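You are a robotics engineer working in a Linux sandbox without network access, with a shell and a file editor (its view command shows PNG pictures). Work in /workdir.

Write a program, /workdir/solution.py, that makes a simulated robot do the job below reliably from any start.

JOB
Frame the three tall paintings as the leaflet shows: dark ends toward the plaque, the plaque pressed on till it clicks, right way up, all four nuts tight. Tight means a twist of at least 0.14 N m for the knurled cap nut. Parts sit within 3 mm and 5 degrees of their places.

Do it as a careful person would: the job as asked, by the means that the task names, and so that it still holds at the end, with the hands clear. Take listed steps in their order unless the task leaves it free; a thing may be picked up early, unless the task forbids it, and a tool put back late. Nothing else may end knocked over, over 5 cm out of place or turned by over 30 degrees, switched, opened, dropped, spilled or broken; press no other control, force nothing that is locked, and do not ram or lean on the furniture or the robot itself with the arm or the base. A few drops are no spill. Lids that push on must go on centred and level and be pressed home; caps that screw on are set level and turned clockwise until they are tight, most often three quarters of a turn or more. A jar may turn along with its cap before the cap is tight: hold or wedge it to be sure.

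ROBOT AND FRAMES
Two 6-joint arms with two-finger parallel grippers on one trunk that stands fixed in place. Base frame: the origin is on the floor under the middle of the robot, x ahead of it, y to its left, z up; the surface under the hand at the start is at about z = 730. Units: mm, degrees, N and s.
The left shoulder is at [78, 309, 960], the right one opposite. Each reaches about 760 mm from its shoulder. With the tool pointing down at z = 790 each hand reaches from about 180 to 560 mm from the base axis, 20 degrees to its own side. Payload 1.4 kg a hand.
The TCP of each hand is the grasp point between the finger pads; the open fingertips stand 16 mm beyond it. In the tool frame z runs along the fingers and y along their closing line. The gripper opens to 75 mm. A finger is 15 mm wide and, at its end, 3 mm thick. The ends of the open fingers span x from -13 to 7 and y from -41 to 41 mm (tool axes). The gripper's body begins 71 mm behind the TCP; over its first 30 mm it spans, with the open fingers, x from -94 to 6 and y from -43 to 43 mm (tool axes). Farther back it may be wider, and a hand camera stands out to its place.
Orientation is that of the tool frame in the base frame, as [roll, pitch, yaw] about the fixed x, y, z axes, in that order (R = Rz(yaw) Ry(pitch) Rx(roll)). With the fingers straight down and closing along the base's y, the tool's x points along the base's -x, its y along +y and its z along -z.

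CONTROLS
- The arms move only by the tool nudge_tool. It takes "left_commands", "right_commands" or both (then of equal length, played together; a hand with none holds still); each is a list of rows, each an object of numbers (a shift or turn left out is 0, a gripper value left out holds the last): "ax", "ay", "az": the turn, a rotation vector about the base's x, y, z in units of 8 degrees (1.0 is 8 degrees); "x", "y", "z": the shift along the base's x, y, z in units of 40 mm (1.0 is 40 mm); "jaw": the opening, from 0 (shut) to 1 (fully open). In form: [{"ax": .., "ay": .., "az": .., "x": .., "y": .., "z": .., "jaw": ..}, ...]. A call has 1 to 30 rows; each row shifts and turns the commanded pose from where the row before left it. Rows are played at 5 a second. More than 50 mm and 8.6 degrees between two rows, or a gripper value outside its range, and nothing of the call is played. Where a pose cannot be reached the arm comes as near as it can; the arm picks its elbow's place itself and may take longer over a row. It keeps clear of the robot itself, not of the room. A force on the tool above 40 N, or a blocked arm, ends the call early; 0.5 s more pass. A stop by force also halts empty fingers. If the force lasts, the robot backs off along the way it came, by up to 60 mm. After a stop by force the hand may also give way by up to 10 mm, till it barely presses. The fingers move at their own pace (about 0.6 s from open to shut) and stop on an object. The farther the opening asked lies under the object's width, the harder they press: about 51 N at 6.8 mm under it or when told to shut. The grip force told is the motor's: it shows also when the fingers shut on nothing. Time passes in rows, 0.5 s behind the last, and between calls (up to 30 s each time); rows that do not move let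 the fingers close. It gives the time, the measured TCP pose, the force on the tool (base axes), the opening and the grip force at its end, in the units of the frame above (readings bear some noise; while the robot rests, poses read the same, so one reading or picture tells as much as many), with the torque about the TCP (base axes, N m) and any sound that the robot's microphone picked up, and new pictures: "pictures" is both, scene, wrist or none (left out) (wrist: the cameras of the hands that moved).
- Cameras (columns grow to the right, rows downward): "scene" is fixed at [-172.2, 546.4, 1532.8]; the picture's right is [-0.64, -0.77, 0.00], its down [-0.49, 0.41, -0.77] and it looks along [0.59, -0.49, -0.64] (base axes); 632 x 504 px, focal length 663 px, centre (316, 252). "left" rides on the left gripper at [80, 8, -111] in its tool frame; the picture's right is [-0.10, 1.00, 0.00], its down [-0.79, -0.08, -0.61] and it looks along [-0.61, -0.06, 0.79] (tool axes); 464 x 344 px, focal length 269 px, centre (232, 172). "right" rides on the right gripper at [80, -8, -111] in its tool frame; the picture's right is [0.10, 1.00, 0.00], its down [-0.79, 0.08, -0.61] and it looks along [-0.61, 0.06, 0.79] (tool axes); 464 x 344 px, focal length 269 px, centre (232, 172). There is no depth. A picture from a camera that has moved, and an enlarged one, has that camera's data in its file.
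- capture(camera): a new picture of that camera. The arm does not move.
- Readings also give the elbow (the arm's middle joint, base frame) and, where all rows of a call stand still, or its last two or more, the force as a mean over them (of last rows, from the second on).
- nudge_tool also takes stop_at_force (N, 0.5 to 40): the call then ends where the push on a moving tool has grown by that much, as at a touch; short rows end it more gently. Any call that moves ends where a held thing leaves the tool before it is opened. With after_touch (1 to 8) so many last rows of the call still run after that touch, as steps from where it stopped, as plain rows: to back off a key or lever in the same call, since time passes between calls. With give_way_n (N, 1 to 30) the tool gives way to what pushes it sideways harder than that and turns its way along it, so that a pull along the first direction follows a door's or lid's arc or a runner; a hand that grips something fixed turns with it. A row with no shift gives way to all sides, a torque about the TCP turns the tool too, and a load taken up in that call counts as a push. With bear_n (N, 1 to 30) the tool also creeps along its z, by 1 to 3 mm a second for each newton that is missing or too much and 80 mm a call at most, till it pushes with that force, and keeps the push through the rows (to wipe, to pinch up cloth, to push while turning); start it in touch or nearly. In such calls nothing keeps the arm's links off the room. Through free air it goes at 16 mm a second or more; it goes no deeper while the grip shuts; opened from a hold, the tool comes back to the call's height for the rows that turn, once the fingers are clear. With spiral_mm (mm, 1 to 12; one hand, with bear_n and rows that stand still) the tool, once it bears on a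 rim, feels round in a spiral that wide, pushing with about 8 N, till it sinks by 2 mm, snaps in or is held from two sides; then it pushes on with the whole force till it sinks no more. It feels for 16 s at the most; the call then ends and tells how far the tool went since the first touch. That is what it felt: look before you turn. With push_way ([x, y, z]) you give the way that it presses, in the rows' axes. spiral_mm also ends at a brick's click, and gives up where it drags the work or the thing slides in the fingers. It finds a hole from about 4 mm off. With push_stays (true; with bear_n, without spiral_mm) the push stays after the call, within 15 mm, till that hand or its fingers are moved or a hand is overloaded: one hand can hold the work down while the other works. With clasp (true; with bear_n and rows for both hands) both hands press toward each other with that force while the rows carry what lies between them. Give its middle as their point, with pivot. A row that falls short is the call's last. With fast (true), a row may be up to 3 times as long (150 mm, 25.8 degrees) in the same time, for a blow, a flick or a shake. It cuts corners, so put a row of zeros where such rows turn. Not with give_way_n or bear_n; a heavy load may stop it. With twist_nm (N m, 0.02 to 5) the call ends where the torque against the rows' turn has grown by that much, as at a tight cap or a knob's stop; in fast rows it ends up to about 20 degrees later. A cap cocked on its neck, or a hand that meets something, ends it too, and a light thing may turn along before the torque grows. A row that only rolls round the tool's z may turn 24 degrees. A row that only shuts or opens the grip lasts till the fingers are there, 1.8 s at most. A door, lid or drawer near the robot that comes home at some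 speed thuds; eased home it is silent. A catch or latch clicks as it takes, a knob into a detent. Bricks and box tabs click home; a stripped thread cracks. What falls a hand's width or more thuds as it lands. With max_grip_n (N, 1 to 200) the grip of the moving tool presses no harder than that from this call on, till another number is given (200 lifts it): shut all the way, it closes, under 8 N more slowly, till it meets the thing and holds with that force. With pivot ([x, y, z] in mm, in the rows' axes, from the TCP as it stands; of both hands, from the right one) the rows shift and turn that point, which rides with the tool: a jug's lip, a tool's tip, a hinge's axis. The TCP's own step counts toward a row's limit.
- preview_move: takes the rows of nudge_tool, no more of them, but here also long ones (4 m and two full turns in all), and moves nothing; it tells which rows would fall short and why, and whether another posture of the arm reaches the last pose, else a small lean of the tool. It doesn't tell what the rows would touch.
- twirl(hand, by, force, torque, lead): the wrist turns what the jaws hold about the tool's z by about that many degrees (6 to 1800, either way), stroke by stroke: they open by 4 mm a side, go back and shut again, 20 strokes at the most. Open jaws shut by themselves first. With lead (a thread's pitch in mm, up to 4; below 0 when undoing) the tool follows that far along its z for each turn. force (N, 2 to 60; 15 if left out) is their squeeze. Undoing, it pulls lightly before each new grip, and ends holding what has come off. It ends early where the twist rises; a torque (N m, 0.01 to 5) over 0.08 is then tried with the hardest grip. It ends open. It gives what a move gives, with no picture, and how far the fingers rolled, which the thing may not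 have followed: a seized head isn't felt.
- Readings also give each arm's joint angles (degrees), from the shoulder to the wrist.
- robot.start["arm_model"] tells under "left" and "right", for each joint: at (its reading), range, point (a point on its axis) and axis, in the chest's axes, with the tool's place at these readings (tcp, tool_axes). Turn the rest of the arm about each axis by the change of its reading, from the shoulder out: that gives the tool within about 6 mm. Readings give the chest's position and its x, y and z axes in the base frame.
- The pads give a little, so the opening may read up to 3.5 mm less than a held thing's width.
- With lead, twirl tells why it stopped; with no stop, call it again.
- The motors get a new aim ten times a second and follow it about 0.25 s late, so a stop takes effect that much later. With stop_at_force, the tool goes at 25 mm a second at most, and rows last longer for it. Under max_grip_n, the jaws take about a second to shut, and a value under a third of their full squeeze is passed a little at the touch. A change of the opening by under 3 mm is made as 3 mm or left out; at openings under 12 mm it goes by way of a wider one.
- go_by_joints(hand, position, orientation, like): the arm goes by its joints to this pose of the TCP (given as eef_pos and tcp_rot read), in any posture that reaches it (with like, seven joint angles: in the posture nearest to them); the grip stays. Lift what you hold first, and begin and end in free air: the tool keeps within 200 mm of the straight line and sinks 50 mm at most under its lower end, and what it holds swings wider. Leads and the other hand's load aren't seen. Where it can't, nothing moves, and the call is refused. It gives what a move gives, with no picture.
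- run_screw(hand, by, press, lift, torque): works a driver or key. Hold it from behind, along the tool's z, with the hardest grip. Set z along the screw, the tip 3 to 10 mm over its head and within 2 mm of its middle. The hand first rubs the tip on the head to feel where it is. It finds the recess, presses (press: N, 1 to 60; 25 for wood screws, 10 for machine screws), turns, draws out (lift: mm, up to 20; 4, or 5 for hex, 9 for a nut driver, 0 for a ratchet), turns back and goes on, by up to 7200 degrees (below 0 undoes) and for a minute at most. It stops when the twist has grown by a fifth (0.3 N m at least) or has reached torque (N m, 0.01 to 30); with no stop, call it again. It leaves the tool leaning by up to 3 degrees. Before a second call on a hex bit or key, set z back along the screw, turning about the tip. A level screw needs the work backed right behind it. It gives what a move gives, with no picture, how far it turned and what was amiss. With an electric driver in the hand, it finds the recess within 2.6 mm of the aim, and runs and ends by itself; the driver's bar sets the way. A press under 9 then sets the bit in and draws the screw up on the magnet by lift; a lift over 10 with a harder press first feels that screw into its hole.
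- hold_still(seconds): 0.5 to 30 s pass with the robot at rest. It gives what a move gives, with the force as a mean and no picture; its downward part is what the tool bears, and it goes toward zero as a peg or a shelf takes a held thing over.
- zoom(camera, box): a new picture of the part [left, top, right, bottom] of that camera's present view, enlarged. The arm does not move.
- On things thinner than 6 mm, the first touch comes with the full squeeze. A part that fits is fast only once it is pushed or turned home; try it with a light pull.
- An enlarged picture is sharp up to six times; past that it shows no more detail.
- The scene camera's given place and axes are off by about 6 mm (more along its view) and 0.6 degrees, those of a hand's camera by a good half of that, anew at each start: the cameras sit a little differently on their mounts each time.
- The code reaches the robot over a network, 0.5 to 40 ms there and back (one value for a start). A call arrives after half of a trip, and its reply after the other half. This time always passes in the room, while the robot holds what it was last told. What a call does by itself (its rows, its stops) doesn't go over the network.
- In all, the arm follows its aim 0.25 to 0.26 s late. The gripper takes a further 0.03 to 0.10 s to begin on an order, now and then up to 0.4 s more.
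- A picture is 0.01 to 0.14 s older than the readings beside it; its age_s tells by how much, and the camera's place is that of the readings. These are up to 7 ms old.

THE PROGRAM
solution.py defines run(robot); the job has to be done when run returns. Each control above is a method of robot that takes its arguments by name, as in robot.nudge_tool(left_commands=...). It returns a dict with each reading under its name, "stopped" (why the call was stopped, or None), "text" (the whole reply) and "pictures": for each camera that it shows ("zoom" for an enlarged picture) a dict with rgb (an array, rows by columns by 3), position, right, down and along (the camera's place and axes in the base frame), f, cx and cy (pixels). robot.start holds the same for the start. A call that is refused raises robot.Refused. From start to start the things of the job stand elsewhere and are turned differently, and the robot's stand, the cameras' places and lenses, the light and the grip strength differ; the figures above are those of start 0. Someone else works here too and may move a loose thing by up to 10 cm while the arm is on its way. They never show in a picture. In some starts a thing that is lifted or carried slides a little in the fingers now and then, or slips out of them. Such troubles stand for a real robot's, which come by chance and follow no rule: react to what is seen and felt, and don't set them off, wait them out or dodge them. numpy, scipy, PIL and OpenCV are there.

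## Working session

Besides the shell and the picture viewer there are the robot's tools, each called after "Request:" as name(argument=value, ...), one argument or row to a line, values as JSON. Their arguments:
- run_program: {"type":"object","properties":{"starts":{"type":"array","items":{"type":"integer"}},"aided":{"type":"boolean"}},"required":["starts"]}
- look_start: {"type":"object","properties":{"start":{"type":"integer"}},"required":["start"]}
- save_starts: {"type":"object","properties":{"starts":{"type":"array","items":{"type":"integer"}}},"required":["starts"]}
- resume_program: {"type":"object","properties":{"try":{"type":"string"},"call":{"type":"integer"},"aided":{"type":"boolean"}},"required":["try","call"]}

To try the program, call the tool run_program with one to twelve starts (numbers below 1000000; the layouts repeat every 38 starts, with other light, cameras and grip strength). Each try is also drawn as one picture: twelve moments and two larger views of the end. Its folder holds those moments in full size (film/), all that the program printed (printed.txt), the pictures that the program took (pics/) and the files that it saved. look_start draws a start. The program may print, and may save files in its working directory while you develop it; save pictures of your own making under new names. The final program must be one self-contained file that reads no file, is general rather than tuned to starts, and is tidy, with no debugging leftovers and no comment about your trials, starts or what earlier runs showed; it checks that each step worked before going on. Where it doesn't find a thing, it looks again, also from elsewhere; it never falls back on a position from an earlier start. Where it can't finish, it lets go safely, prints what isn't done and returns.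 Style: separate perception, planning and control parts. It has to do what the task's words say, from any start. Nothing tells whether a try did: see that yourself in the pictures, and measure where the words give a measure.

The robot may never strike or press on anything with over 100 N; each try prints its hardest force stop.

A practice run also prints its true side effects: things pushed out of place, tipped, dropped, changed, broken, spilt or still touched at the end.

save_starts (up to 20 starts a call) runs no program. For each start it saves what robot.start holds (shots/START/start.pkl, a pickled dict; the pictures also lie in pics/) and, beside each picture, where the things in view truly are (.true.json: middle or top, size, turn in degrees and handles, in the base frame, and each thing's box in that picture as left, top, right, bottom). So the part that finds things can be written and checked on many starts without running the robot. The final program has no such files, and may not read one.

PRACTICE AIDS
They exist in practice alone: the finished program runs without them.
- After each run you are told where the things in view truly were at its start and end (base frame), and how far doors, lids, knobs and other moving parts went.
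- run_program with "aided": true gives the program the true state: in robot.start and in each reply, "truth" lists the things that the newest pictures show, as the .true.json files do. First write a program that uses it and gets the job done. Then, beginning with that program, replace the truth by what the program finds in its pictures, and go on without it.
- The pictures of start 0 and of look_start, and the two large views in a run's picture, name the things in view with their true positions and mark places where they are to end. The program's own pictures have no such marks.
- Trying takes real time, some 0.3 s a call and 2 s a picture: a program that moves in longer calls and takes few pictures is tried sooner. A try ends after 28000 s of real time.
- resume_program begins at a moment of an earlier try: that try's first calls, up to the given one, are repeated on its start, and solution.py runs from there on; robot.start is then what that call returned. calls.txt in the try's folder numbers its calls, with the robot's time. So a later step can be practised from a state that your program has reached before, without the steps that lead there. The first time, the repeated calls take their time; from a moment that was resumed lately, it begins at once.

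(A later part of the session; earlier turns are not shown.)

```bash
cd /workdir; sed -n 304,346p src/h_job.py; cat src/g_control.py
```

```text
            T, self.held = thing.T, None
            self.world.put(thing, None, flat_pose(*T[:2, 3], TABLE_Z + TRAY_TOP / 2, yaw_of(T)), found_spread(thing.kind))
        elif thing and self.caught:
            self.release()
        elif not thing and arms.squeeze > 5:
            arms.grip(arms.opening + 10)
        height = apply(arms.tool.T, finger_points(FULL_OPENING))[:, 2].min() - TABLE_Z - 15 * bool(self.held)
        if height < CARRY_HEIGHT - 5:
            arms.withdraw(max(CARRY_HEIGHT - height, 20))
        if self.held:
            self.put_aside()

    def put_aside(self):
        """Sets the held part down where it came from or, if the hand can't do that, in a free place."""
        world, thing = self.world, self.held
        grasp = [self.grasp._replace(local=inv(thing.local))]
        leg = Scene(world, thing).best_leg(grasp, [self.origin]) or plan_rest(world, thing, grasp, as_it_lies(thing))
        self.set_down(leg.goal if leg else self.origin)

    def slide_board(self, leg):
        arms, board = self.arms, self.world.board
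        self.close_on(board, leg.grasp, 50)
        held = inv(arms.tool.T) @ board.T
        try:
            for _ in range(2):
                arms.glide(leg.goal @ inv(held), pace=8)
        finally:
            arms.grip(FULL_OPENING)
            T = arms.tool.T @ held
            self.world.put(board, None, flat_pose(*T[:2, 3], TABLE_Z, yaw_of(T)), (3, 3, 0.15, 0.05, 0.05, 3))
        arms.withdraw(55)

    def land(self, slot, place, aim, beyond=2.5):
        """Holds the part just over what it goes onto, off by aim, and lowers it that far beyond the first touch."""
        world, arms, thing = self.world, self.arms, self.held
        entry, half = slot.entry - place[2, 3], thing.shape.size[0] / 2 - 9
        tolerances = (0.6, 0.6, 2.2, 1.5, min(1.5, 70 / (half + 1)), min(5, 32 / (half + 1)))
        slant = arms.slant(world.board.T @ raised(place, entry))
        if abs(top_end(world, thing, place) - entry - 3) > 9:
            arms.glide(raised(world.board.T @ place, entry + 11) @ inv(thing.local))
            self.check_hold()
        for looks in range(4):
            goal = shifted(world.board.T @ place @ aim, (*4 * slant, entry + 4))


# ======================================================================
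# Control: moving soft, sticky joints to where the cameras say the hand must be
# ======================================================================

# Per joint, in degrees: how far the command must lead to move it, when held or as a one-row kick; upward and downward.
LEADS = np.array([[(0.25, 1.15, 0.55, 0.7, 0.6, 0.52), (0.25, 1.4, 0.9, 0.74, 0.6, 0.52)],
                  [(0.25, 2.0, 0.9, 0.98, 0.95, 0.76), (0.25, 2.5, 1.8, 1.1, 0.95, 0.83)]])
KICK_YIELD = np.array([1, 0.6, 0.42, 0.4, 0.34, 0.36])
SCATTER = np.array([0.1, 0.25, 0.35, 0.13, 0.09, 0.08])
STIFFNESS = np.radians([80, 80, 80, 40, 10, 10])
SHAKE = np.c_[np.zeros((6, 3)), np.array([(1, 1, 0), (-1, 0, 1), (0, -1, -1), (-1, 1, 0), (1, 0, -1), (0, -1, 1)]) * (1.7, 1.6, 1.2)]
ROW_KEYS, ROW_UNITS = ('x', 'y', 'z', 'ax', 'ay', 'az'), np.array([40, 40, 40, 8, 8, 8])


class Setback(Exception):
    """A step didn't work; the part in question has to be looked at afresh."""


def lead(move):
    return np.where(move > 0, LEADS[0, 0], -LEADS[0, 1]) * (np.abs(move) > 0.2)


def gauge(T, at, tolerances, slant=(0, 0)):
    """Measures a step of the tool pose T in tolerances of the pose at; steps along the slant count as upright ones."""
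    shear = np.eye(6)
    shear[:2, 2] = -np.asarray(slant)
    return np.diag(1 / np.asarray(tolerances, float)) @ both(at[:3, :3].T) @ shear @ lever(T, at)


def pad_gauge(T, tolerances):
    """A gauge at the fingertips of the tool pose T, with tolerances along the pads, across them and in height."""
    across = unit(T[:3, 1] * (1, 1, 0))
    return gauge(T, pose(apply(T, PAD[:3, 3]), np.c_[np.cross(across, EZ), across, EZ]), (*tolerances, 3, 3, 2))


class Arms:
    """Both arms, of which one works while the other is parked."""

    def __init__(self, robot, world):
        self.robot, self.world = robot, world
        self.leads = {hand: LEADS.copy() for hand in BASES}
        self.hand, self.command = None, None
        self.opening, self.squeeze, self.twist, self.snaps = FULL_OPENING, 0.0, 0.0, 0
        self.reply = robot.start

    @property
    def tool(self):
        return self.world.tools[self.hand]

    def read(self, reply):
        self.reply, self.opening, self.squeeze = reply, reply[self.hand + '_opening'], reply[self.hand + '_gripper_force']
        self.snaps += any(line.startswith('heard') and ('snap' in line or 'click' in line)
                          for line in reply['text'].splitlines())
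        R = Rotation.from_euler('xyz', reply[self.hand + '_tcp_rot'], degrees=True).as_matrix()
        self.tool.joints = inverse(self.hand, pose(reply[self.hand + '_eef_pos'], R))
        self.tool.lag, self.twist = self.command - self.tool.joints, reply[self.hand + '_moment'][2]

    def park_both(self):
        for self.hand in BASES:
            self.command = inverse(self.hand, PARKED[self.hand])
            self.sync(self.command)

    def park(self):
        self.travel(PARKED[self.hand])

    def use(self, hand, park=True):
        if hand != self.hand:
            if park:
                self.park()
            self.hand = hand
            self.command = self.tool.joints
            self.sync(self.command)

    def sync(self, joints):
        """Goes to these joint readings by an absolute command, so that the command is known again."""
        T = forward(self.hand, joints)
        angles = Rotation.from_matrix(T[:3, :3]).as_euler('xyz', degrees=True)
        with contextlib.suppress(self.robot.Refused):
            self.robot.go_by_joints(hand=self.hand, position=T[:3, 3].tolist(), orientation=angles.tolist())
            self.command = joints
        self.read(self.robot.hold_still(seconds=0.5))

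    def play(self, path, opening=None, **options):
        """Commands the joint angles in path, one set a row. Returns whether the arm could follow."""
        rows, last = [], forward(self.hand, self.command)
        path = np.clip(path, JOINT_LOW - 1, JOINT_HIGH + 1)
        for q in path:
            step = step_between(last, forward(self.hand, q))
            parts = int(max(np.linalg.norm(step[:3]) / 48, np.linalg.norm(step[3:]) / 8.3)) + 1
            rows += [dict(zip(ROW_KEYS, (step / parts / ROW_UNITS).tolist())) for _ in range(parts)]
            last = forward(self.hand, q)
        if opening is not None:
            rows[0]['jaw'] = float(np.clip(opening / FULL_OPENING, 0, 1))
        self.command = path[-1]
        for first in range(0, len(rows), 30):
            self.read(self.robot.nudge_tool(**{self.hand + '_commands': rows[first:first + 30]}, **options))
            stopped = self.reply['stopped']
            if stopped or 'short by' in self.reply['text']:
                self.command = self.tool.joints
                self.sync(self.command)
                if stopped:
                    raise Setback(f'the arm was stopped ({stopped})')
                return False
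        return True

    def view(self, picture):
        mount = self.world.cameras[self.hand].local
        return self.world.aim(View(self.hand, picture, self.tool.joints, self.tool.lag, self.opening, mount))

    def look(self):
        return self.view(self.robot.capture(camera=self.hand)['pictures'][self.hand])

    def close_up(self, view, point, times):
        """An enlarged picture of what lies about a point of the present view."""
        half = view.size / 2 / times
        middle = np.clip(view.project(point)[0], half, view.size - half)
        box = np.r_[middle - half, middle + half].astype(int).tolist()
        return self.view(self.robot.zoom(camera=self.hand, box=box)['pictures']['zoom'])

    def travel(self, T, held=None, opening=None):
        """A long move, above everything, to the true tool pose T."""
        start, end = self.tool.joints, self.tool.reading_for(T)
        points = apply(held.local, held.shape.corners()) if held else np.zeros((0, 3))
        path = safe_path(self.world, self.hand, start, end, points)
        self.play([q + lead(end - start) for q in [start] + path], opening)
        if np.abs(self.tool.joints - end).max() > 15:
            raise Setback('the arm got stuck on its way')
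        self.sync(np.clip(end + lead(end - start), JOINT_LOW, JOINT_HIGH))

    def glide(self, T, pace=10.0):
        """A straight move to the true tool pose T, good to a few millimetres."""
        end = self.tool.reading_for(T)
        start, ahead = forward(self.hand, self.tool.joints), lead(end - self.tool.joints)
        step = step_between(start, forward(self.hand, end))
        count = int(max(np.linalg.norm(step[:3]) / pace, np.linalg.norm(step[3:]) / 5)) + 1
        path = [inverse(self.hand, moved(start, step * k / count)) for k in range(count)] + [end] * 2
        self.play([q + ahead for q in path] + [end])

    def miss(self, T, measure):
        return np.linalg.norm(measure @ step_between(self.tool.T, T))

    def steer(self, T, measure):
        """One small move towards T with those joints that are worth their scatter. Learns the leads that they need."""
        q, before, leads = self.tool.joints, self.tool.angles, self.leads[self.hand]
        J, miss, options = measure @ jacobian(self.hand, q), measure @ step_between(self.tool.T, T), []
        for used in grid(*[(0, 1)] * 6)[1:]:
            move = np.linalg.solve((J * used).T @ (J * used) + 0.02 * np.eye(6), (J * used).T @ miss)
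            options.append((np.sum((J @ move - miss) ** 2) + 0.7 * np.sum((J * used * SCATTER) ** 2), move))
        move = min(options, key=lambda option: option[0])[1]
        if np.abs(move).max() > 15:
            raise Setback('the hand is far from where it should be')
        kicked = (np.abs(move) < 0.6) & (np.arange(6) > 0)
        way = kicked.astype(int), (move < 0).astype(int), np.arange(6)
        ahead, count = np.sign(move) * leads[way], int(np.abs(move).max() / 1.5) + 1
        path = [q + (ahead + move * min(k / count, 1)) * ~kicked for k in range(count + 3)]
        path[count // 2 + 1] = np.where(kicked, q + ahead + move / KICK_YIELD, path[count // 2 + 1])
        if self.play(path + [q + move + ahead * np.eye(6)[0]]):
            short = np.clip((move - self.tool.angles + before) * np.sign(move), -0.5, 0.5)
            learnt = leads[way] + 0.4 * short / np.where(kicked, KICK_YIELD, 1)
            leads[way] = np.clip(learnt, 0.5 * LEADS[way], 1.6 * LEADS[way])
            note('   steer', move.round(2), (move - self.tool.angles + before).round(2))

    def servo(self, T, measure, tries=5):
        """Steers until the readings put the tool within the tolerances of T."""
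        for _ in range(tries):
            if self.miss(T, measure) < 1:
                break
            self.steer(T, measure)

    def sweep(self, at):
        """The shift of the pose at, which rides with the tool, for one degree of each joint."""
        return (lever(self.tool.T, at) @ jacobian(self.hand, self.tool.joints))[:3]

    def slant(self, at):
        """The sideways shift of the pose at for each millimetre that the shoulder alone lifts it."""
        way = self.sweep(at)[:, 1]
        return way[:2] / way[2]

    def press(self, drop, force, at, shake=False):
        """Lowers the tool from the shoulder by drop, then bears down with force at the pose at."""
        sink = -self.sweep(at)[2]
        down = self.tool.joints + np.eye(6)[1] * (self.leads[self.hand][0, 0, 1] + drop / sink[1])
        strain, count = np.degrees(sink) * force / 1000 / STIFFNESS, int(force / 3) + 1
        path = [down] * 2 + [down + strain * (k + 1) / count for k in range(count)]
        self.play(path + list(path[-1] + SHAKE) * shake + [path[-1]] * 2)

    def swivel(self, T, centre, turn, shift=np.zeros(3)):
        """Moves as the true tool pose T does when it turns about the upright line through centre and shifts."""
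        count = int(abs(turn) / 7.6) + 1
        path = np.array([self.tool.reading_for(shifted(swung(T, centre, turn * k), shift * k)) for k in np.linspace(0, 1, count + 1)])
        rate = np.gradient(path, axis=0) * count / abs(turn)
        self.play(path + np.where(rate > 0, *LEADS[0]) * np.clip(rate / 0.02, -1, 1))

    def grip(self, opening, squeeze=200):
        """Takes the strain out of the arm, then sets the fingers."""
        self.play([self.tool.joints])
        self.play([self.command] * 2, opening, max_grip_n=squeeze)

    def withdraw(self, lift):
        """Lifts the hand straight up, with care over the first stretch."""
        T = self.tool.T
        for height in (7, 15):
            self.steer(raised(T, height), pad_gauge(T, (1.5, 0.7, 3)))
        self.glide(raised(T, lift))
```

```bash
cd /workdir; cat src/f_plan.py
```

```text
# ======================================================================
# Planning: where each part belongs, how to hold it and how to get it there
# ======================================================================


class Slot(NamedTuple):
    """A part's place on the board, and the height of its origin when it first meets what it goes onto."""
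    kind: str
    local: np.ndarray
    entry: float


SLOTS = ([Slot('cleat', flat_pose(x, 10, BOARD_TOP, 90), PEG_TOP) for x in COLUMNS]
         + [Slot(colour + ' painting', flat_pose(x, 10, BOARD_TOP + 7, 90), BOARD_TOP + 14)
            for colour, x in zip(('orange', 'pink', 'blue'), COLUMNS)]
         + [Slot('plaque', flat_pose(0, PLAQUE_Y, BOARD_TOP), PIN_TOP - 1)]
         + [Slot('long rail', flat_pose(0, y, BOARD_TOP), STUD_TOP) for y in (STUD_Y, -STUD_Y)]
         + [Slot('short rail', flat_pose(x, 0, BOARD_TOP, 90), STUD_TOP - 12) for x in (STUD_X, -STUD_X)]
         + [Slot('nut', flat_pose(x, y, NUT_SEAT), STUD_TOP)
            for x, y in ((STUD_X, STUD_Y), (-STUD_X, -STUD_Y), (-STUD_X, STUD_Y), (STUD_X, -STUD_Y))])

LEANS = (0, 8, 16, 24, 32, -10, -20, -30)
GRIP_DEPTH = {'cleat': 10, 'plaque': 8, 'rail': 11, 'nut': 13.5}
CARRY_HEIGHT, BODY_FRONT, STROKE = 62.0, 165.0, 40.0
MEETING_HEIGHT, HANDOVER_LIFT, BACK_OFF = 840.0, 60.0, 45.0
PARKED = {'left': pose((290, 480, 930), TOOL_DOWN), 'right': pose((290, -480, 930), TOOL_DOWN)}


class Grasp(NamedTuple):
    """A hand, its tool pose in the part's frame, the part's width between the fingers and their opening before."""
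    cost: float
    hand: str
    local: np.ndarray
    width: float
    opening: float


class Leg(NamedTuple):
    """A grasp and where it brings the part; there the other hand may take it over."""
    cost: float
    grasp: Grasp
    goal: np.ndarray
    taker: Grasp = None


def pinches(tip, up, closing, width, cost):
    """Grasps from the side up, at all leans about the closing line, with the fingertips as low as the point tip."""
    upright = np.c_[np.cross(up, closing), closing, -up]
    for lean, hand in itertools.product(LEANS, BASES):
        R = upright @ rot(EY * -lean)
        origin = tip + up * 7.25 * abs(np.sin(np.radians(lean))) - R @ (-1.25, 0, FINGER_TIP)
        yield Grasp(cost + ((lean - 4) / 20) ** 2 * (1 + (lean < 0)), hand, pose(origin, R), width, width + 6)


def grasps(kind, T):
    """The ways to take a part that lies at T. Long parts are held so that the camera sees their near end."""
    size, vertical = SHAPES[kind].size, T[2, :3]
    k = np.abs(vertical).argmax()
    up = np.eye(3)[k] * np.sign(vertical[k])
    closings = [side * axis for axis in np.eye(3) for side in (1, -1) if axis @ up == 0 and axis @ size < 62]
    if kind == 'nut' and abs(vertical[2]) > 0.98:
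        closings = [rot(EZ * yaw) @ EX for yaw in range(0, 360, 20)]
    elif kind == 'nut':
        up, closings = vertical, [side * unit(np.cross(EZ, vertical)) for side in (1, -1)]
    found = []
    for closing in closings:
        back = np.cross(up, closing)
        height, width, length = (np.linalg.norm(size * axis) for axis in (up, closing, back))
        tip = EZ * size[2] / 2 + up * (height / 2 - min(GRIP_DEPTH.get(family(kind), 11), height - 2.5))
        for shift, cost in ((max(length / 2 - 53, 0), 0), (length / 2 - 35, 0.6))[:1 + (length > 100)]:
            found += pinches(tip + shift * back, up, closing, width, cost + 0.5 * (width > length + 4))
    return found


def similarity(grasp, other):
    """From 0 to 1: how much two grasps of a part are the same."""
    turn = np.linalg.norm(step_between(grasp.local, other.local)[3:])
    return (grasp.hand == other.hand) * (0.2 + 0.8 * max(1 - turn / 50, 0))


def alike(kind, T):
    """The poses in which a part looks as it does at T."""
    period = {'nut': 20, 'cleat': 180, 'rail': 180}.get(family(kind), 360)
    return [T @ flat_pose(0, 0, 0, yaw) for yaw in range(0, 360, period)]


def lowest(kind, T):
    return apply(T, SHAPES[kind].points)[:, 2].min()


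def levelled(thing):
    """A thing's pose, without a tilt that is too small to be sure of."""
    T = thing.T
    return flat_pose(*T[:3, 3], yaw_of(T)) if tilt_of(T) < (12 if thing.kind == 'nut' else 3) else T


def fallen(kind, T):
    """Where a part comes to stand that is let go at T, on one edge of its underside."""
    if not 10 < tilt_of(T) < 60:
        return T
    points = apply(T, SHAPES[kind].points)
    edge = points[points[:, 2] < points[:, 2].min() + 1].mean(0)
    return pose(edge, rot(unit(np.cross(T[:3, 2], EZ)) * tilt_of(T))) @ pose(-edge) @ T


def offset(world, thing, place):
    """A part's step from its place on the board, in the place's axes."""
    return step_between(np.eye(4), inv(world.board.T @ place) @ thing.T)


def nearest_place(world, slot, T):
    """Of the poses on the board that fill a slot, the one turned most like T."""
    return min(alike(slot.kind, slot.local), key=lambda place: np.linalg.norm(step_between(world.board.T @ place, T)[3:]))


def sits_in(world, thing, slot):
    """Whether a part sits in a slot or, if it is a nut, at any height on the slot's stud."""
    place = inv(thing.T) @ world.board.T @ nearest_place(world, slot, thing.T)
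    if thing.kind == 'nut':
        x, y, z = apply(inv(world.board.T @ slot.local), thing.middle)
        return np.hypot(x, y) < 10.5 and 0 < z < 22
    return np.linalg.norm(apply(place, thing.shape.corners()) - thing.shape.corners(), axis=1).max() < 3.5


def top_end(world, thing, place):
    """How high the higher end of a part is over its place."""
    step = offset(world, thing, place)
    return step[2] + (thing.shape.size[0] / 2 - 9) * abs(np.radians(step[4]))


def carry_lift(kind, T):
    """How far a part at T must rise to clear everything."""
    return max(TABLE_Z + CARRY_HEIGHT - lowest(kind, T), 20)


def reach_cost(world, hand, T, spare=3.0):
    """How awkward the true tool pose T is for the arm; infinite without so many degrees to spare."""
    q = world.tools[hand].rough_reading_for(T)
    margin = np.r_[np.minimum(q - JOINT_LOW, JOINT_HIGH - q) - (0, 0, 5, 0, 0, 0), (apply(T, HAND_BULK)[:, 0].min() - BODY_FRONT) / 2 + 2]
    return np.inf if margin.min() < spare else float((np.maximum(1 - margin / (20, 20, 30, 12, 20, 25, 10), 0) ** 2).sum())


class Scene:
    """What stands in the way of a hand that works on one thing."""

    def __init__(self, world, thing):
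        self.world, self.thing = world, thing
        self.bodies = [(shape, inv(T)) for shape, T in world.bodies(thing)]
        # A part that seems sunk in what it stands on shows by how much heights are misjudged around it.
        height = lowest(thing.kind, thing.T) - TABLE_Z if thing else 0
        self.sunk = TRAY_TOP - height if 3 < height < TRAY_TOP else max(-height, 0)
        self.ground = [(shape, inv(raised(T, -self.sunk))) for name, (shape, T) in world.fixtures.items() if name != 'mat']

    @staticmethod
    def gap(bodies, points):
        near = [(shape, back) for shape, back in bodies
                if (np.abs(apply(back, points[0])) < shape.size / 2 + 250).all()]
        return min([shape.distance(apply(back, points)) for shape, back in near], default=99)

    def room(self, T, opening):
        """The room that the fingers have beside things; none where the hand meets the table or its bulk anything."""
        fingers, bulk = apply(T, finger_points(opening)), apply(T, HAND_BULK)
        below = min(fingers[:, 2].min() - TABLE_Z + self.sunk, self.gap(self.ground, fingers))
        if below < 1 or min(bulk[:, 2].min() - TABLE_Z, self.gap(self.bodies + self.ground, bulk)) < 7:
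            return 0
        return min(self.gap(self.bodies, fingers), 3 * below)

    def best_opening(self, T, width):
        """The most room that the open fingers can have on both their sides, and the opening for it."""
        return max((min(self.room(T, width + 2 * gap), gap), width + 2 * gap) for gap in (7, 5, 4, 2.5, 1.5))

    def reach(self, grasp, T, lift):
        tool = T @ grasp.local
        cost = reach_cost(self.world, grasp.hand, tool)
        return cost if cost == np.inf else cost + reach_cost(self.world, grasp.hand, raised(tool, lift)) / 2

    def blind(self, grasp, T):
        """The share of a part at T that other things hide from the camera of the hand that takes it."""
        eye, points = (T @ grasp.local @ self.world.cameras[grasp.hand].local)[:3, 3], apply(T, self.thing.shape.points[::7])
        return np.any([shape.hides(apply(back, points), apply(back, eye)) for shape, back in self.bodies], axis=0).mean()

    def touchy(self, grasp, T):
        """Whether the pose T gets out of reach if the part tips a little in the fingers."""
        tipped = [T @ grasp.local @ PAD @ pose(R=rot(EY * turn)) @ inv(PAD) for turn in (3, -3)]
        return any(reach_cost(self.world, grasp.hand, tool, spare=-1) == np.inf for tool in tipped)

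    def allows(self, hand, T, opening):
        """Whether a hand can just about take the true tool pose T."""
        return reach_cost(self.world, hand, T, spare=-2) < np.inf and self.room(raised(T, 1), opening) > 0

    def picks(self):
        """The grasps that fit the thing where it lies, each with its best opening; the easiest first."""
        T, found = levelled(self.thing), []
        lift = carry_lift(self.thing.kind, T)
        for grasp in grasps(self.thing.kind, T):
            cost = self.reach(grasp, T, lift)
            if cost < np.inf:
                room, opening = self.best_opening(T @ grasp.local, grasp.width)
                if room > 1:
                    cost += 2 / room + 2 * self.blind(grasp, T) + sum(similarity(grasp, old) for old in self.thing.tried)
                    found.append(grasp._replace(cost=grasp.cost + cost, opening=opening))
        return sorted(found, key=lambda grasp: grasp.cost)

    def best_leg(self, options, goals, bound=np.inf, stroke=0):
        """The cheapest leg to one of the goals, or None. From there the part must be able to turn by stroke."""
        best, lift = None, carry_lift(self.thing.kind, goals[0])
        for grasp, goal in itertools.product(options, goals):
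            if grasp.cost >= bound:
                break
            cost = grasp.cost + self.reach(grasp, goal, lift)
            if cost < bound and stroke:
                cost += self.reach(grasp, goal @ flat_pose(0, 0, 0, stroke), 0)
            if cost < bound:
                room = self.room(goal @ grasp.local, grasp.width + 1)
                cost += 2 / (room + 1) + 3 * self.touchy(grasp, goal) if room > 0.3 else np.inf
            if cost < bound:
                best, bound = Leg(cost, grasp, goal), cost
        return best


def resting_places(world, thing, turns, keep_out):
    """Free level places for the thing, turned in one of these ways: on the mat, a tray, the table or the paintings."""
    cells = {name: footprint(*body) for name, body in world.fixtures.items()}
    tray = cells['green tray'] | cells['yellow tray']
    level = (tray | cells['mat'] | world.bare) & (cv2.morphologyEx(np.uint8(tray), cv2.MORPH_GRADIENT, np.ones((9, 9))) == 0)
    taken = [footprint(shape, T, 0) for shape, T in world.bodies(thing) + keep_out] + [cells['leaflet']]
    level, free = (MAP_STEP * cv2.distanceTransform(np.uint8(mask), cv2.DIST_L2, 3)
                   for mask in (level, ~np.any(taken, axis=0)))
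    middles = np.argwhere(level[::8, ::8] > 0) * 8
    body = (grid(np.linspace(-0.5, 0.5, 15), (-0.5, 0, 0.5), (-0.5, 0.5))) * thing.shape.size
    places = []
    for R in turns:
        under = np.clip(middles[:, None] + (body @ R.T)[:, :2] / MAP_STEP, 0, np.array(MAP_X.shape) - 1).astype(int)
        space = free[under[..., 0], under[..., 1]].min(1)
        fits = (level[under[..., 0], under[..., 1]].min(1) > 0) & (space > 14)
        for (i, j), gap in zip(middles[fits], space[fits]):
            T = pose((MAP_X[i, j], MAP_Y[i, j], 0) - R[:, 2] * thing.shape.size[2] / 2, R)
            cost = np.hypot(*(T[:2, 3] - thing.T[:2, 3])) / 400 + 20 / min(gap, 40) + tilt_of(T) / 25
            places.append((cost + 1.5 * (not tray[i, j] and not cells['mat'][i, j]), T, tray[i, j]))
    places = [(cost, raised(T, TABLE_Z + TRAY_TOP * on_tray - lowest(thing.kind, T)))
              for cost, T, on_tray in places]
    if upright(thing) and sum(t.kind.endswith('painting') and t.parent is world.board for t in world.things) == 3:
        spots = [world.board.T @ flat_pose(x, 10, PAINTING_TOP, yaw) for x in COLUMNS for yaw in (0, 90, 180, 270)
                 if x == 0 or thing.kind == 'nut']
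        places += [(3.0, T) for T in spots]
    return sorted(places, key=lambda place: place[0])


def upright(thing):
    return tilt_of(thing.T) < (12 if thing.kind == 'nut' else 40)


def righted(nut):
    """Orientations in which a nut that is let go falls upright or, from its back, onto its side."""
    R, tilt = nut.T[:3, :3], tilt_of(nut.T)
    if tilt > 135:
        return [R @ rot(axis * turn) for axis in (EX, EY) for turn in (55, -55)]
    return [rot(unit(np.cross(R[:, 2], EZ)) * (tilt - left)) @ R for left in (0, 25, 36) if left < tilt]


def as_it_lies(thing):
    """The level orientation that is nearest to the thing's own."""
    R = thing.T[:3, :3]
    k = np.abs(R[2]).argmax()
    return [np.eye(3) if upright(thing) else rot(np.degrees(np.cross(R[:, k] * np.sign(R[2, k]), EZ))) @ R]


def plan_rest(world, thing, picks, ways, onward=None, keep_out=()):
    """A leg to a free place, in one of these orientations at any yaw, from which one of the grasps onward can take it."""
    scene, best, tried = Scene(world, thing), None, 0
    round_part = thing.kind == 'nut' and upright(thing)
    turns = [rot(EZ * yaw) @ R for R in ways for yaw in range(0, 360, 360 if round_part else 30)]
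    for cost, T in resting_places(world, thing, turns, list(keep_out))[:6000]:
        bound, goals = best.cost if best else np.inf, alike(thing.kind, T) if round_part else [T]
        if tried > 60 or cost >= bound:
            break
        if onward:
            second = scene.best_leg(onward, alike(thing.kind, T), bound - cost)
            if not second:
                continue
            cost += second.cost
        first = scene.best_leg(picks, goals, bound - cost)
        best = first._replace(cost=first.cost + cost) if first else best
        tried += best is not None
    return best


def varied(options, count):
    """The first grasps of each hand that differ in more than their turn about a nut's axis."""
    chosen = {}
    for grasp in options:
        key = grasp.hand, round(grasp.local[2, 2], 2), round(grasp.local[2, 0], 2), round(np.hypot(*grasp.local[:2, 3]))
        chosen.setdefault(key, grasp)
    return list(chosen.values())[:count]


def hands_apart(world, still, moving):
    """Whether an arm keeps off another, still one. Each is given as its hand and the true tool poses that it passes."""
    def outline(hand, poses):
        joints = [joint_axes(hand, world.tools[hand].rough_reading_for(T))[0] for T in poses]
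        return (np.concatenate([np.linspace(points[2:4], points[3:5], 5).reshape(-1, 3) for points in joints]),
                np.concatenate([apply(T, np.r_[finger_points(45.0)[::3], HAND_BULK]) for T in poses]))

    gaps = [[cdist(a, b).min() for a in outline(*still)] for b in outline(*moving)]
    return (np.array(gaps) > [(120, 75), (75, 22)]).all()


def from_parking(world, hand, T):
    """The true tool poses on a hand's way between its parking place and T."""
    tool = world.tools[hand]
    return [tool.true_pose(q, np.zeros(6)) for q in np.linspace(tool.reading_for(PARKED[hand]), tool.reading_for(T), 16)]


def plan_handover(world, rail, picks):
    """A leg that holds a rail in the air, a quarter turn nearer to upright, for the other hand to take its other end."""
    scene, legs, back = Scene(world, rail), [], pose(-BACK_OFF * EZ)
    for x, y, yaw in grid(range(320, 500, 40), range(-160, 161, 80), range(0, 360, 20)):
        T = flat_pose(x, y, MEETING_HEIGHT, yaw) @ pose(R=rot(EX * 90 * (tilt_of(rail.T) > 135)))
        corners = apply(T, rail.shape.corners())
        if Scene.gap(scene.ground, corners) < 25 or corners[:, 0].min() < BODY_FRONT + 30:
            continue
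        givers = [grasp._replace(cost=cost) for grasp in picks[:12] for tool in [T @ grasp.local]
                  for cost in [grasp.cost + reach_cost(world, grasp.hand, tool) + reach_cost(world, grasp.hand, tool @ back)] if cost < np.inf]
        takers = grasps(rail.kind, T) if givers else []
        for taker in takers + [grasp._replace(cost=grasp.cost + 1, local=shifted(grasp.local, -2 * grasp.local[0, 3] * EX)) for grasp in takers]:
            cost = taker.cost + scene.reach(taker, T, HANDOVER_LIFT)
            legs += [Leg(cost + giver.cost, giver, T, taker._replace(opening=taker.width + 14)) for giver in givers
                     if cost < np.inf and giver.hand != taker.hand and giver.local[0, 3] * taker.local[0, 3] < 0]
    for leg in sorted(legs, key=lambda leg: leg.cost)[:400]:
        giver, taker = leg.grasp.hand, leg.taker.hand
        gives, takes = leg.goal @ leg.grasp.local, leg.goal @ leg.taker.local
        if (min(scene.room(gives, 45.0), scene.room(takes, 45.0)) > 10
                and hands_apart(world, (giver, [gives]), (taker, from_parking(world, taker, raised(takes, HANDOVER_LIFT)) + [takes]))
                and hands_apart(world, (taker, [takes]), (giver, from_parking(world, giver, gives @ back)))):
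            return leg
    return None


def plan_righting(world, thing, picks):
    """A leg that brings a part nearer to upright or, failing that, lays it where that can be done."""
    if thing.kind != 'nut':
        return plan_handover(world, thing, picks)
    onward = [grasp for grasp in grasps('nut', thing.T) if grasp.local[2, 0] > 0 and grasp.local[2, 2] < -0.3]
    return plan_rest(world, thing, picks, righted(thing)) or plan_rest(world, thing, picks, as_it_lies(thing), onward)


def plan_leg(world, thing, slot):
    """The next leg of a part's way to its slot, and whether it ends there."""
    scene, goal = Scene(world, thing), world.board.T @ slot.local
    picks = scene.picks()
    if not upright(thing):
        return plan_righting(world, thing, picks), False
    if thing.kind == 'nut':
        picks = varied(picks, 12)
    direct = scene.best_leg(picks, alike(thing.kind, goal), stroke=-STROKE * (thing.kind == 'nut'))
    if direct and (direct.cost < 2.5 or thing.relayed and not thing.tried):
        return direct, True
    onward = [grasp._replace(cost=leg.cost) for grasp in grasps(thing.kind, goal)
              for leg in [scene.best_leg([grasp], [goal], stroke=-STROKE * (thing.kind == 'nut'))] if leg]
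    onward.sort(key=lambda grasp: grasp.cost)
    relay = onward and plan_rest(world, thing, picks[:12], as_it_lies(thing), varied(onward, 6) if thing.kind == 'nut' else onward[:10])
    return (direct, True) if direct and not (relay and relay.cost < direct.cost + 1) else (relay or None, False)


def turn_of(thing, goal):
    """Orders the parts for a slot: one that lies there already, then those least tried and nearest."""
    distance = np.linalg.norm(thing.middle - goal[:3, 3])
    return distance > 40, len(thing.tried) // 2, distance


def free_turn(scene, hand, T, centre, opening):
    """How far the true tool pose T can turn clockwise about the upright line through centre."""
    for turn in range(0, 210, 10):
        there = swung(T, centre, -turn)
        if reach_cost(scene.world, hand, there) > 1.2 or scene.room(raised(there, 2), opening) < 1:
            break
    return turn - 10


def plan_stroke(world, nut):
    """The grasp from which a nut on its stud can be turned best, and by how much; or None."""
    scene, T, options = Scene(world, nut), levelled(nut), []
    for grasp in grasps('nut', T):
        if reach_cost(world, grasp.hand, T @ grasp.local) < 1.2 < reach_cost(world, grasp.hand, swung(T @ grasp.local, T[:3, 3], 20)):
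            turn = free_turn(scene, grasp.hand, T @ grasp.local, T[:3, 3], grasp.width + 20)
            options += [(grasp.cost - turn / 40, grasp._replace(opening=grasp.width + 20), turn)] * (turn >= 30)
    return min(options, key=lambda option: option[0])[1:] if options else None


def vantage(world, hand, point, yaw, lean, distance):
    """A free tool pose, with about that yaw and lean, from which the hand's camera looks at a point; or None."""
    camera, scene = camera_in_tool(hand), Scene(world, None)
    options = grid((0, 25, -25, 50, -50, 75, -75), range(-27, 58, 4), (0, 30, 60, 100))
    for turn, tried, farther in sorted(options, key=lambda o: abs(o[0]) / 2 + abs(o[1] - lean) + o[2] / 4):
        R = rot(EZ * (yaw + turn)) @ rot(EY * -tried) @ TOOL_DOWN
        T = pose(point - R @ (camera[:3, 3] + (distance + farther) * unit(camera[:3, 2] + 0.17 * camera[:3, 1])), R)
        if (reach_cost(world, hand, T) < 1 and apply(T, finger_points(FULL_OPENING))[:, 2].min() > TABLE_Z + CARRY_HEIGHT
                and Scene.gap(scene.ground, apply(T, HAND_BULK)) > 20):
            return T
    return None


def table_edge(world):
    shape, T = world.fixtures['mat']
    return apply(T, shape.corners())[:, 0].min() - 22


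def board_hull(start, end):
    """Bodies that cover the board's way between two poses."""
    step = step_between(start, end)
    return [(SHAPES['board'], moved(start, step * share)) for share in np.linspace(0, 1, 8)]


def working_pose(world):
    """Where to slide the board: near the robot, wholly on the table and between the trays."""
    T, shape = world.board.T, world.board.shape
    trays = [(body, inv(at)) for name, (body, at) in world.fixtures.items() if name.endswith('tray')]
    outline = shape.points[shape.points[:, 2] == 2]
    skew, options = wrap(yaw_of(T), 90), []
    for share, y in itertools.product((0, 0.5, 1), np.arange(-40, 41, 5) + world.fixtures['mat'][1][1, 3]):
        goal = flat_pose(0, y, TABLE_Z, yaw_of(T) - share * skew)
        goal[0, 3] = max(table_edge(world) + 4 - apply(goal, outline)[:, 0].min(), 385)
        gap = min(Scene.gap(trays, apply(at, outline)) for _, at in board_hull(T, goal)[3:])
        studs = apply(goal, grid((-STUD_X, STUD_X), (-STUD_Y, STUD_Y), [0]))[:, :2]
        far = max(min(np.linalg.norm(stud - base[:2]) for base in BASES.values()) for stud in studs)
        options.append((far / 20 + max(280 - studs[:, 0].min(), 0) / 6 - min(gap, 17) + abs(share * skew) / 20 + abs(y - T[1, 3]) / 40, goal))
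    return min(options, key=lambda option: option[0])[1]


def plan_slide(world, goal):
    """A leg that takes the board by two of its pegs and slides it to goal."""
    board = world.board
    scene = Scene(world, board)
    studs = [(block_shape((8, 8, STUD_TOP), 1000), flat_pose(x, y, 0)) for x, y, _ in grid((-STUD_X, STUD_X), (-STUD_Y, STUD_Y), [0])]
    legs = []
    for x, y, side in itertools.product((-32, 32), PEG_ROWS, (-1, 1)):
        for grasp in pinches(np.array([x, y, BOARD_TOP + 2.5]), EZ, side * EX, 70, 0):
            cost = grasp.cost + scene.reach(grasp, board.T, 50) + scene.reach(grasp, goal, 50)
            if cost < np.inf:
                legs.append(Leg(cost, grasp._replace(opening=FULL_OPENING), goal))
    for leg in sorted(legs, key=lambda leg: leg.cost):
        hand = apply(leg.grasp.local, np.r_[finger_points(FULL_OPENING), HAND_BULK])
        if (min(scene.room(T @ leg.grasp.local, FULL_OPENING) for T in (board.T, goal)) > 4
                and Scene.gap([(shape, inv(T)) for shape, T in studs], hand) > 8):
            return leg
    return None


def safe_path(world, hand, start, end, held):
    """Joint readings from start to end that keep the hand, and the points that it holds, off table, leaflet and robot."""
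    tool, points = world.tools[hand], np.r_[finger_points(FULL_OPENING), HAND_BULK, held]
    leaflet = inv(world.fixtures['leaflet'][1]) if 'leaflet' in world.fixtures else pose((-9999, 0, 0))

    def excess(q):
        p = apply(tool.true_pose(q, np.zeros(6)), points)
        x, y, _ = apply(leaflet, p).T
        return np.maximum([TABLE_Z + CARRY_HEIGHT - p[:, 2].min(), BODY_FRONT - p[:, 0].min(),
                           np.minimum(x + 65, 340 - np.abs(y)).max()], 0)

    step = step_between(forward(hand, start), forward(hand, end))
    count = int(max(np.linalg.norm(step[:3]) / 24, np.linalg.norm(step[3:]) / 5, np.abs(end - start).max() / 5)) + 2
    first, last, path = excess(start), excess(end), []
    for share in (1 - np.cos(np.linspace(0, np.pi, count + 1)[1:])) / 2:
        q = start + share * (end - start)
        low, near, far = np.maximum(excess(q) - first - share * (last - first), 0)
        path.append(inverse(hand, shifted(forward(hand, q), (near - far, 0, low))))
    return path
```

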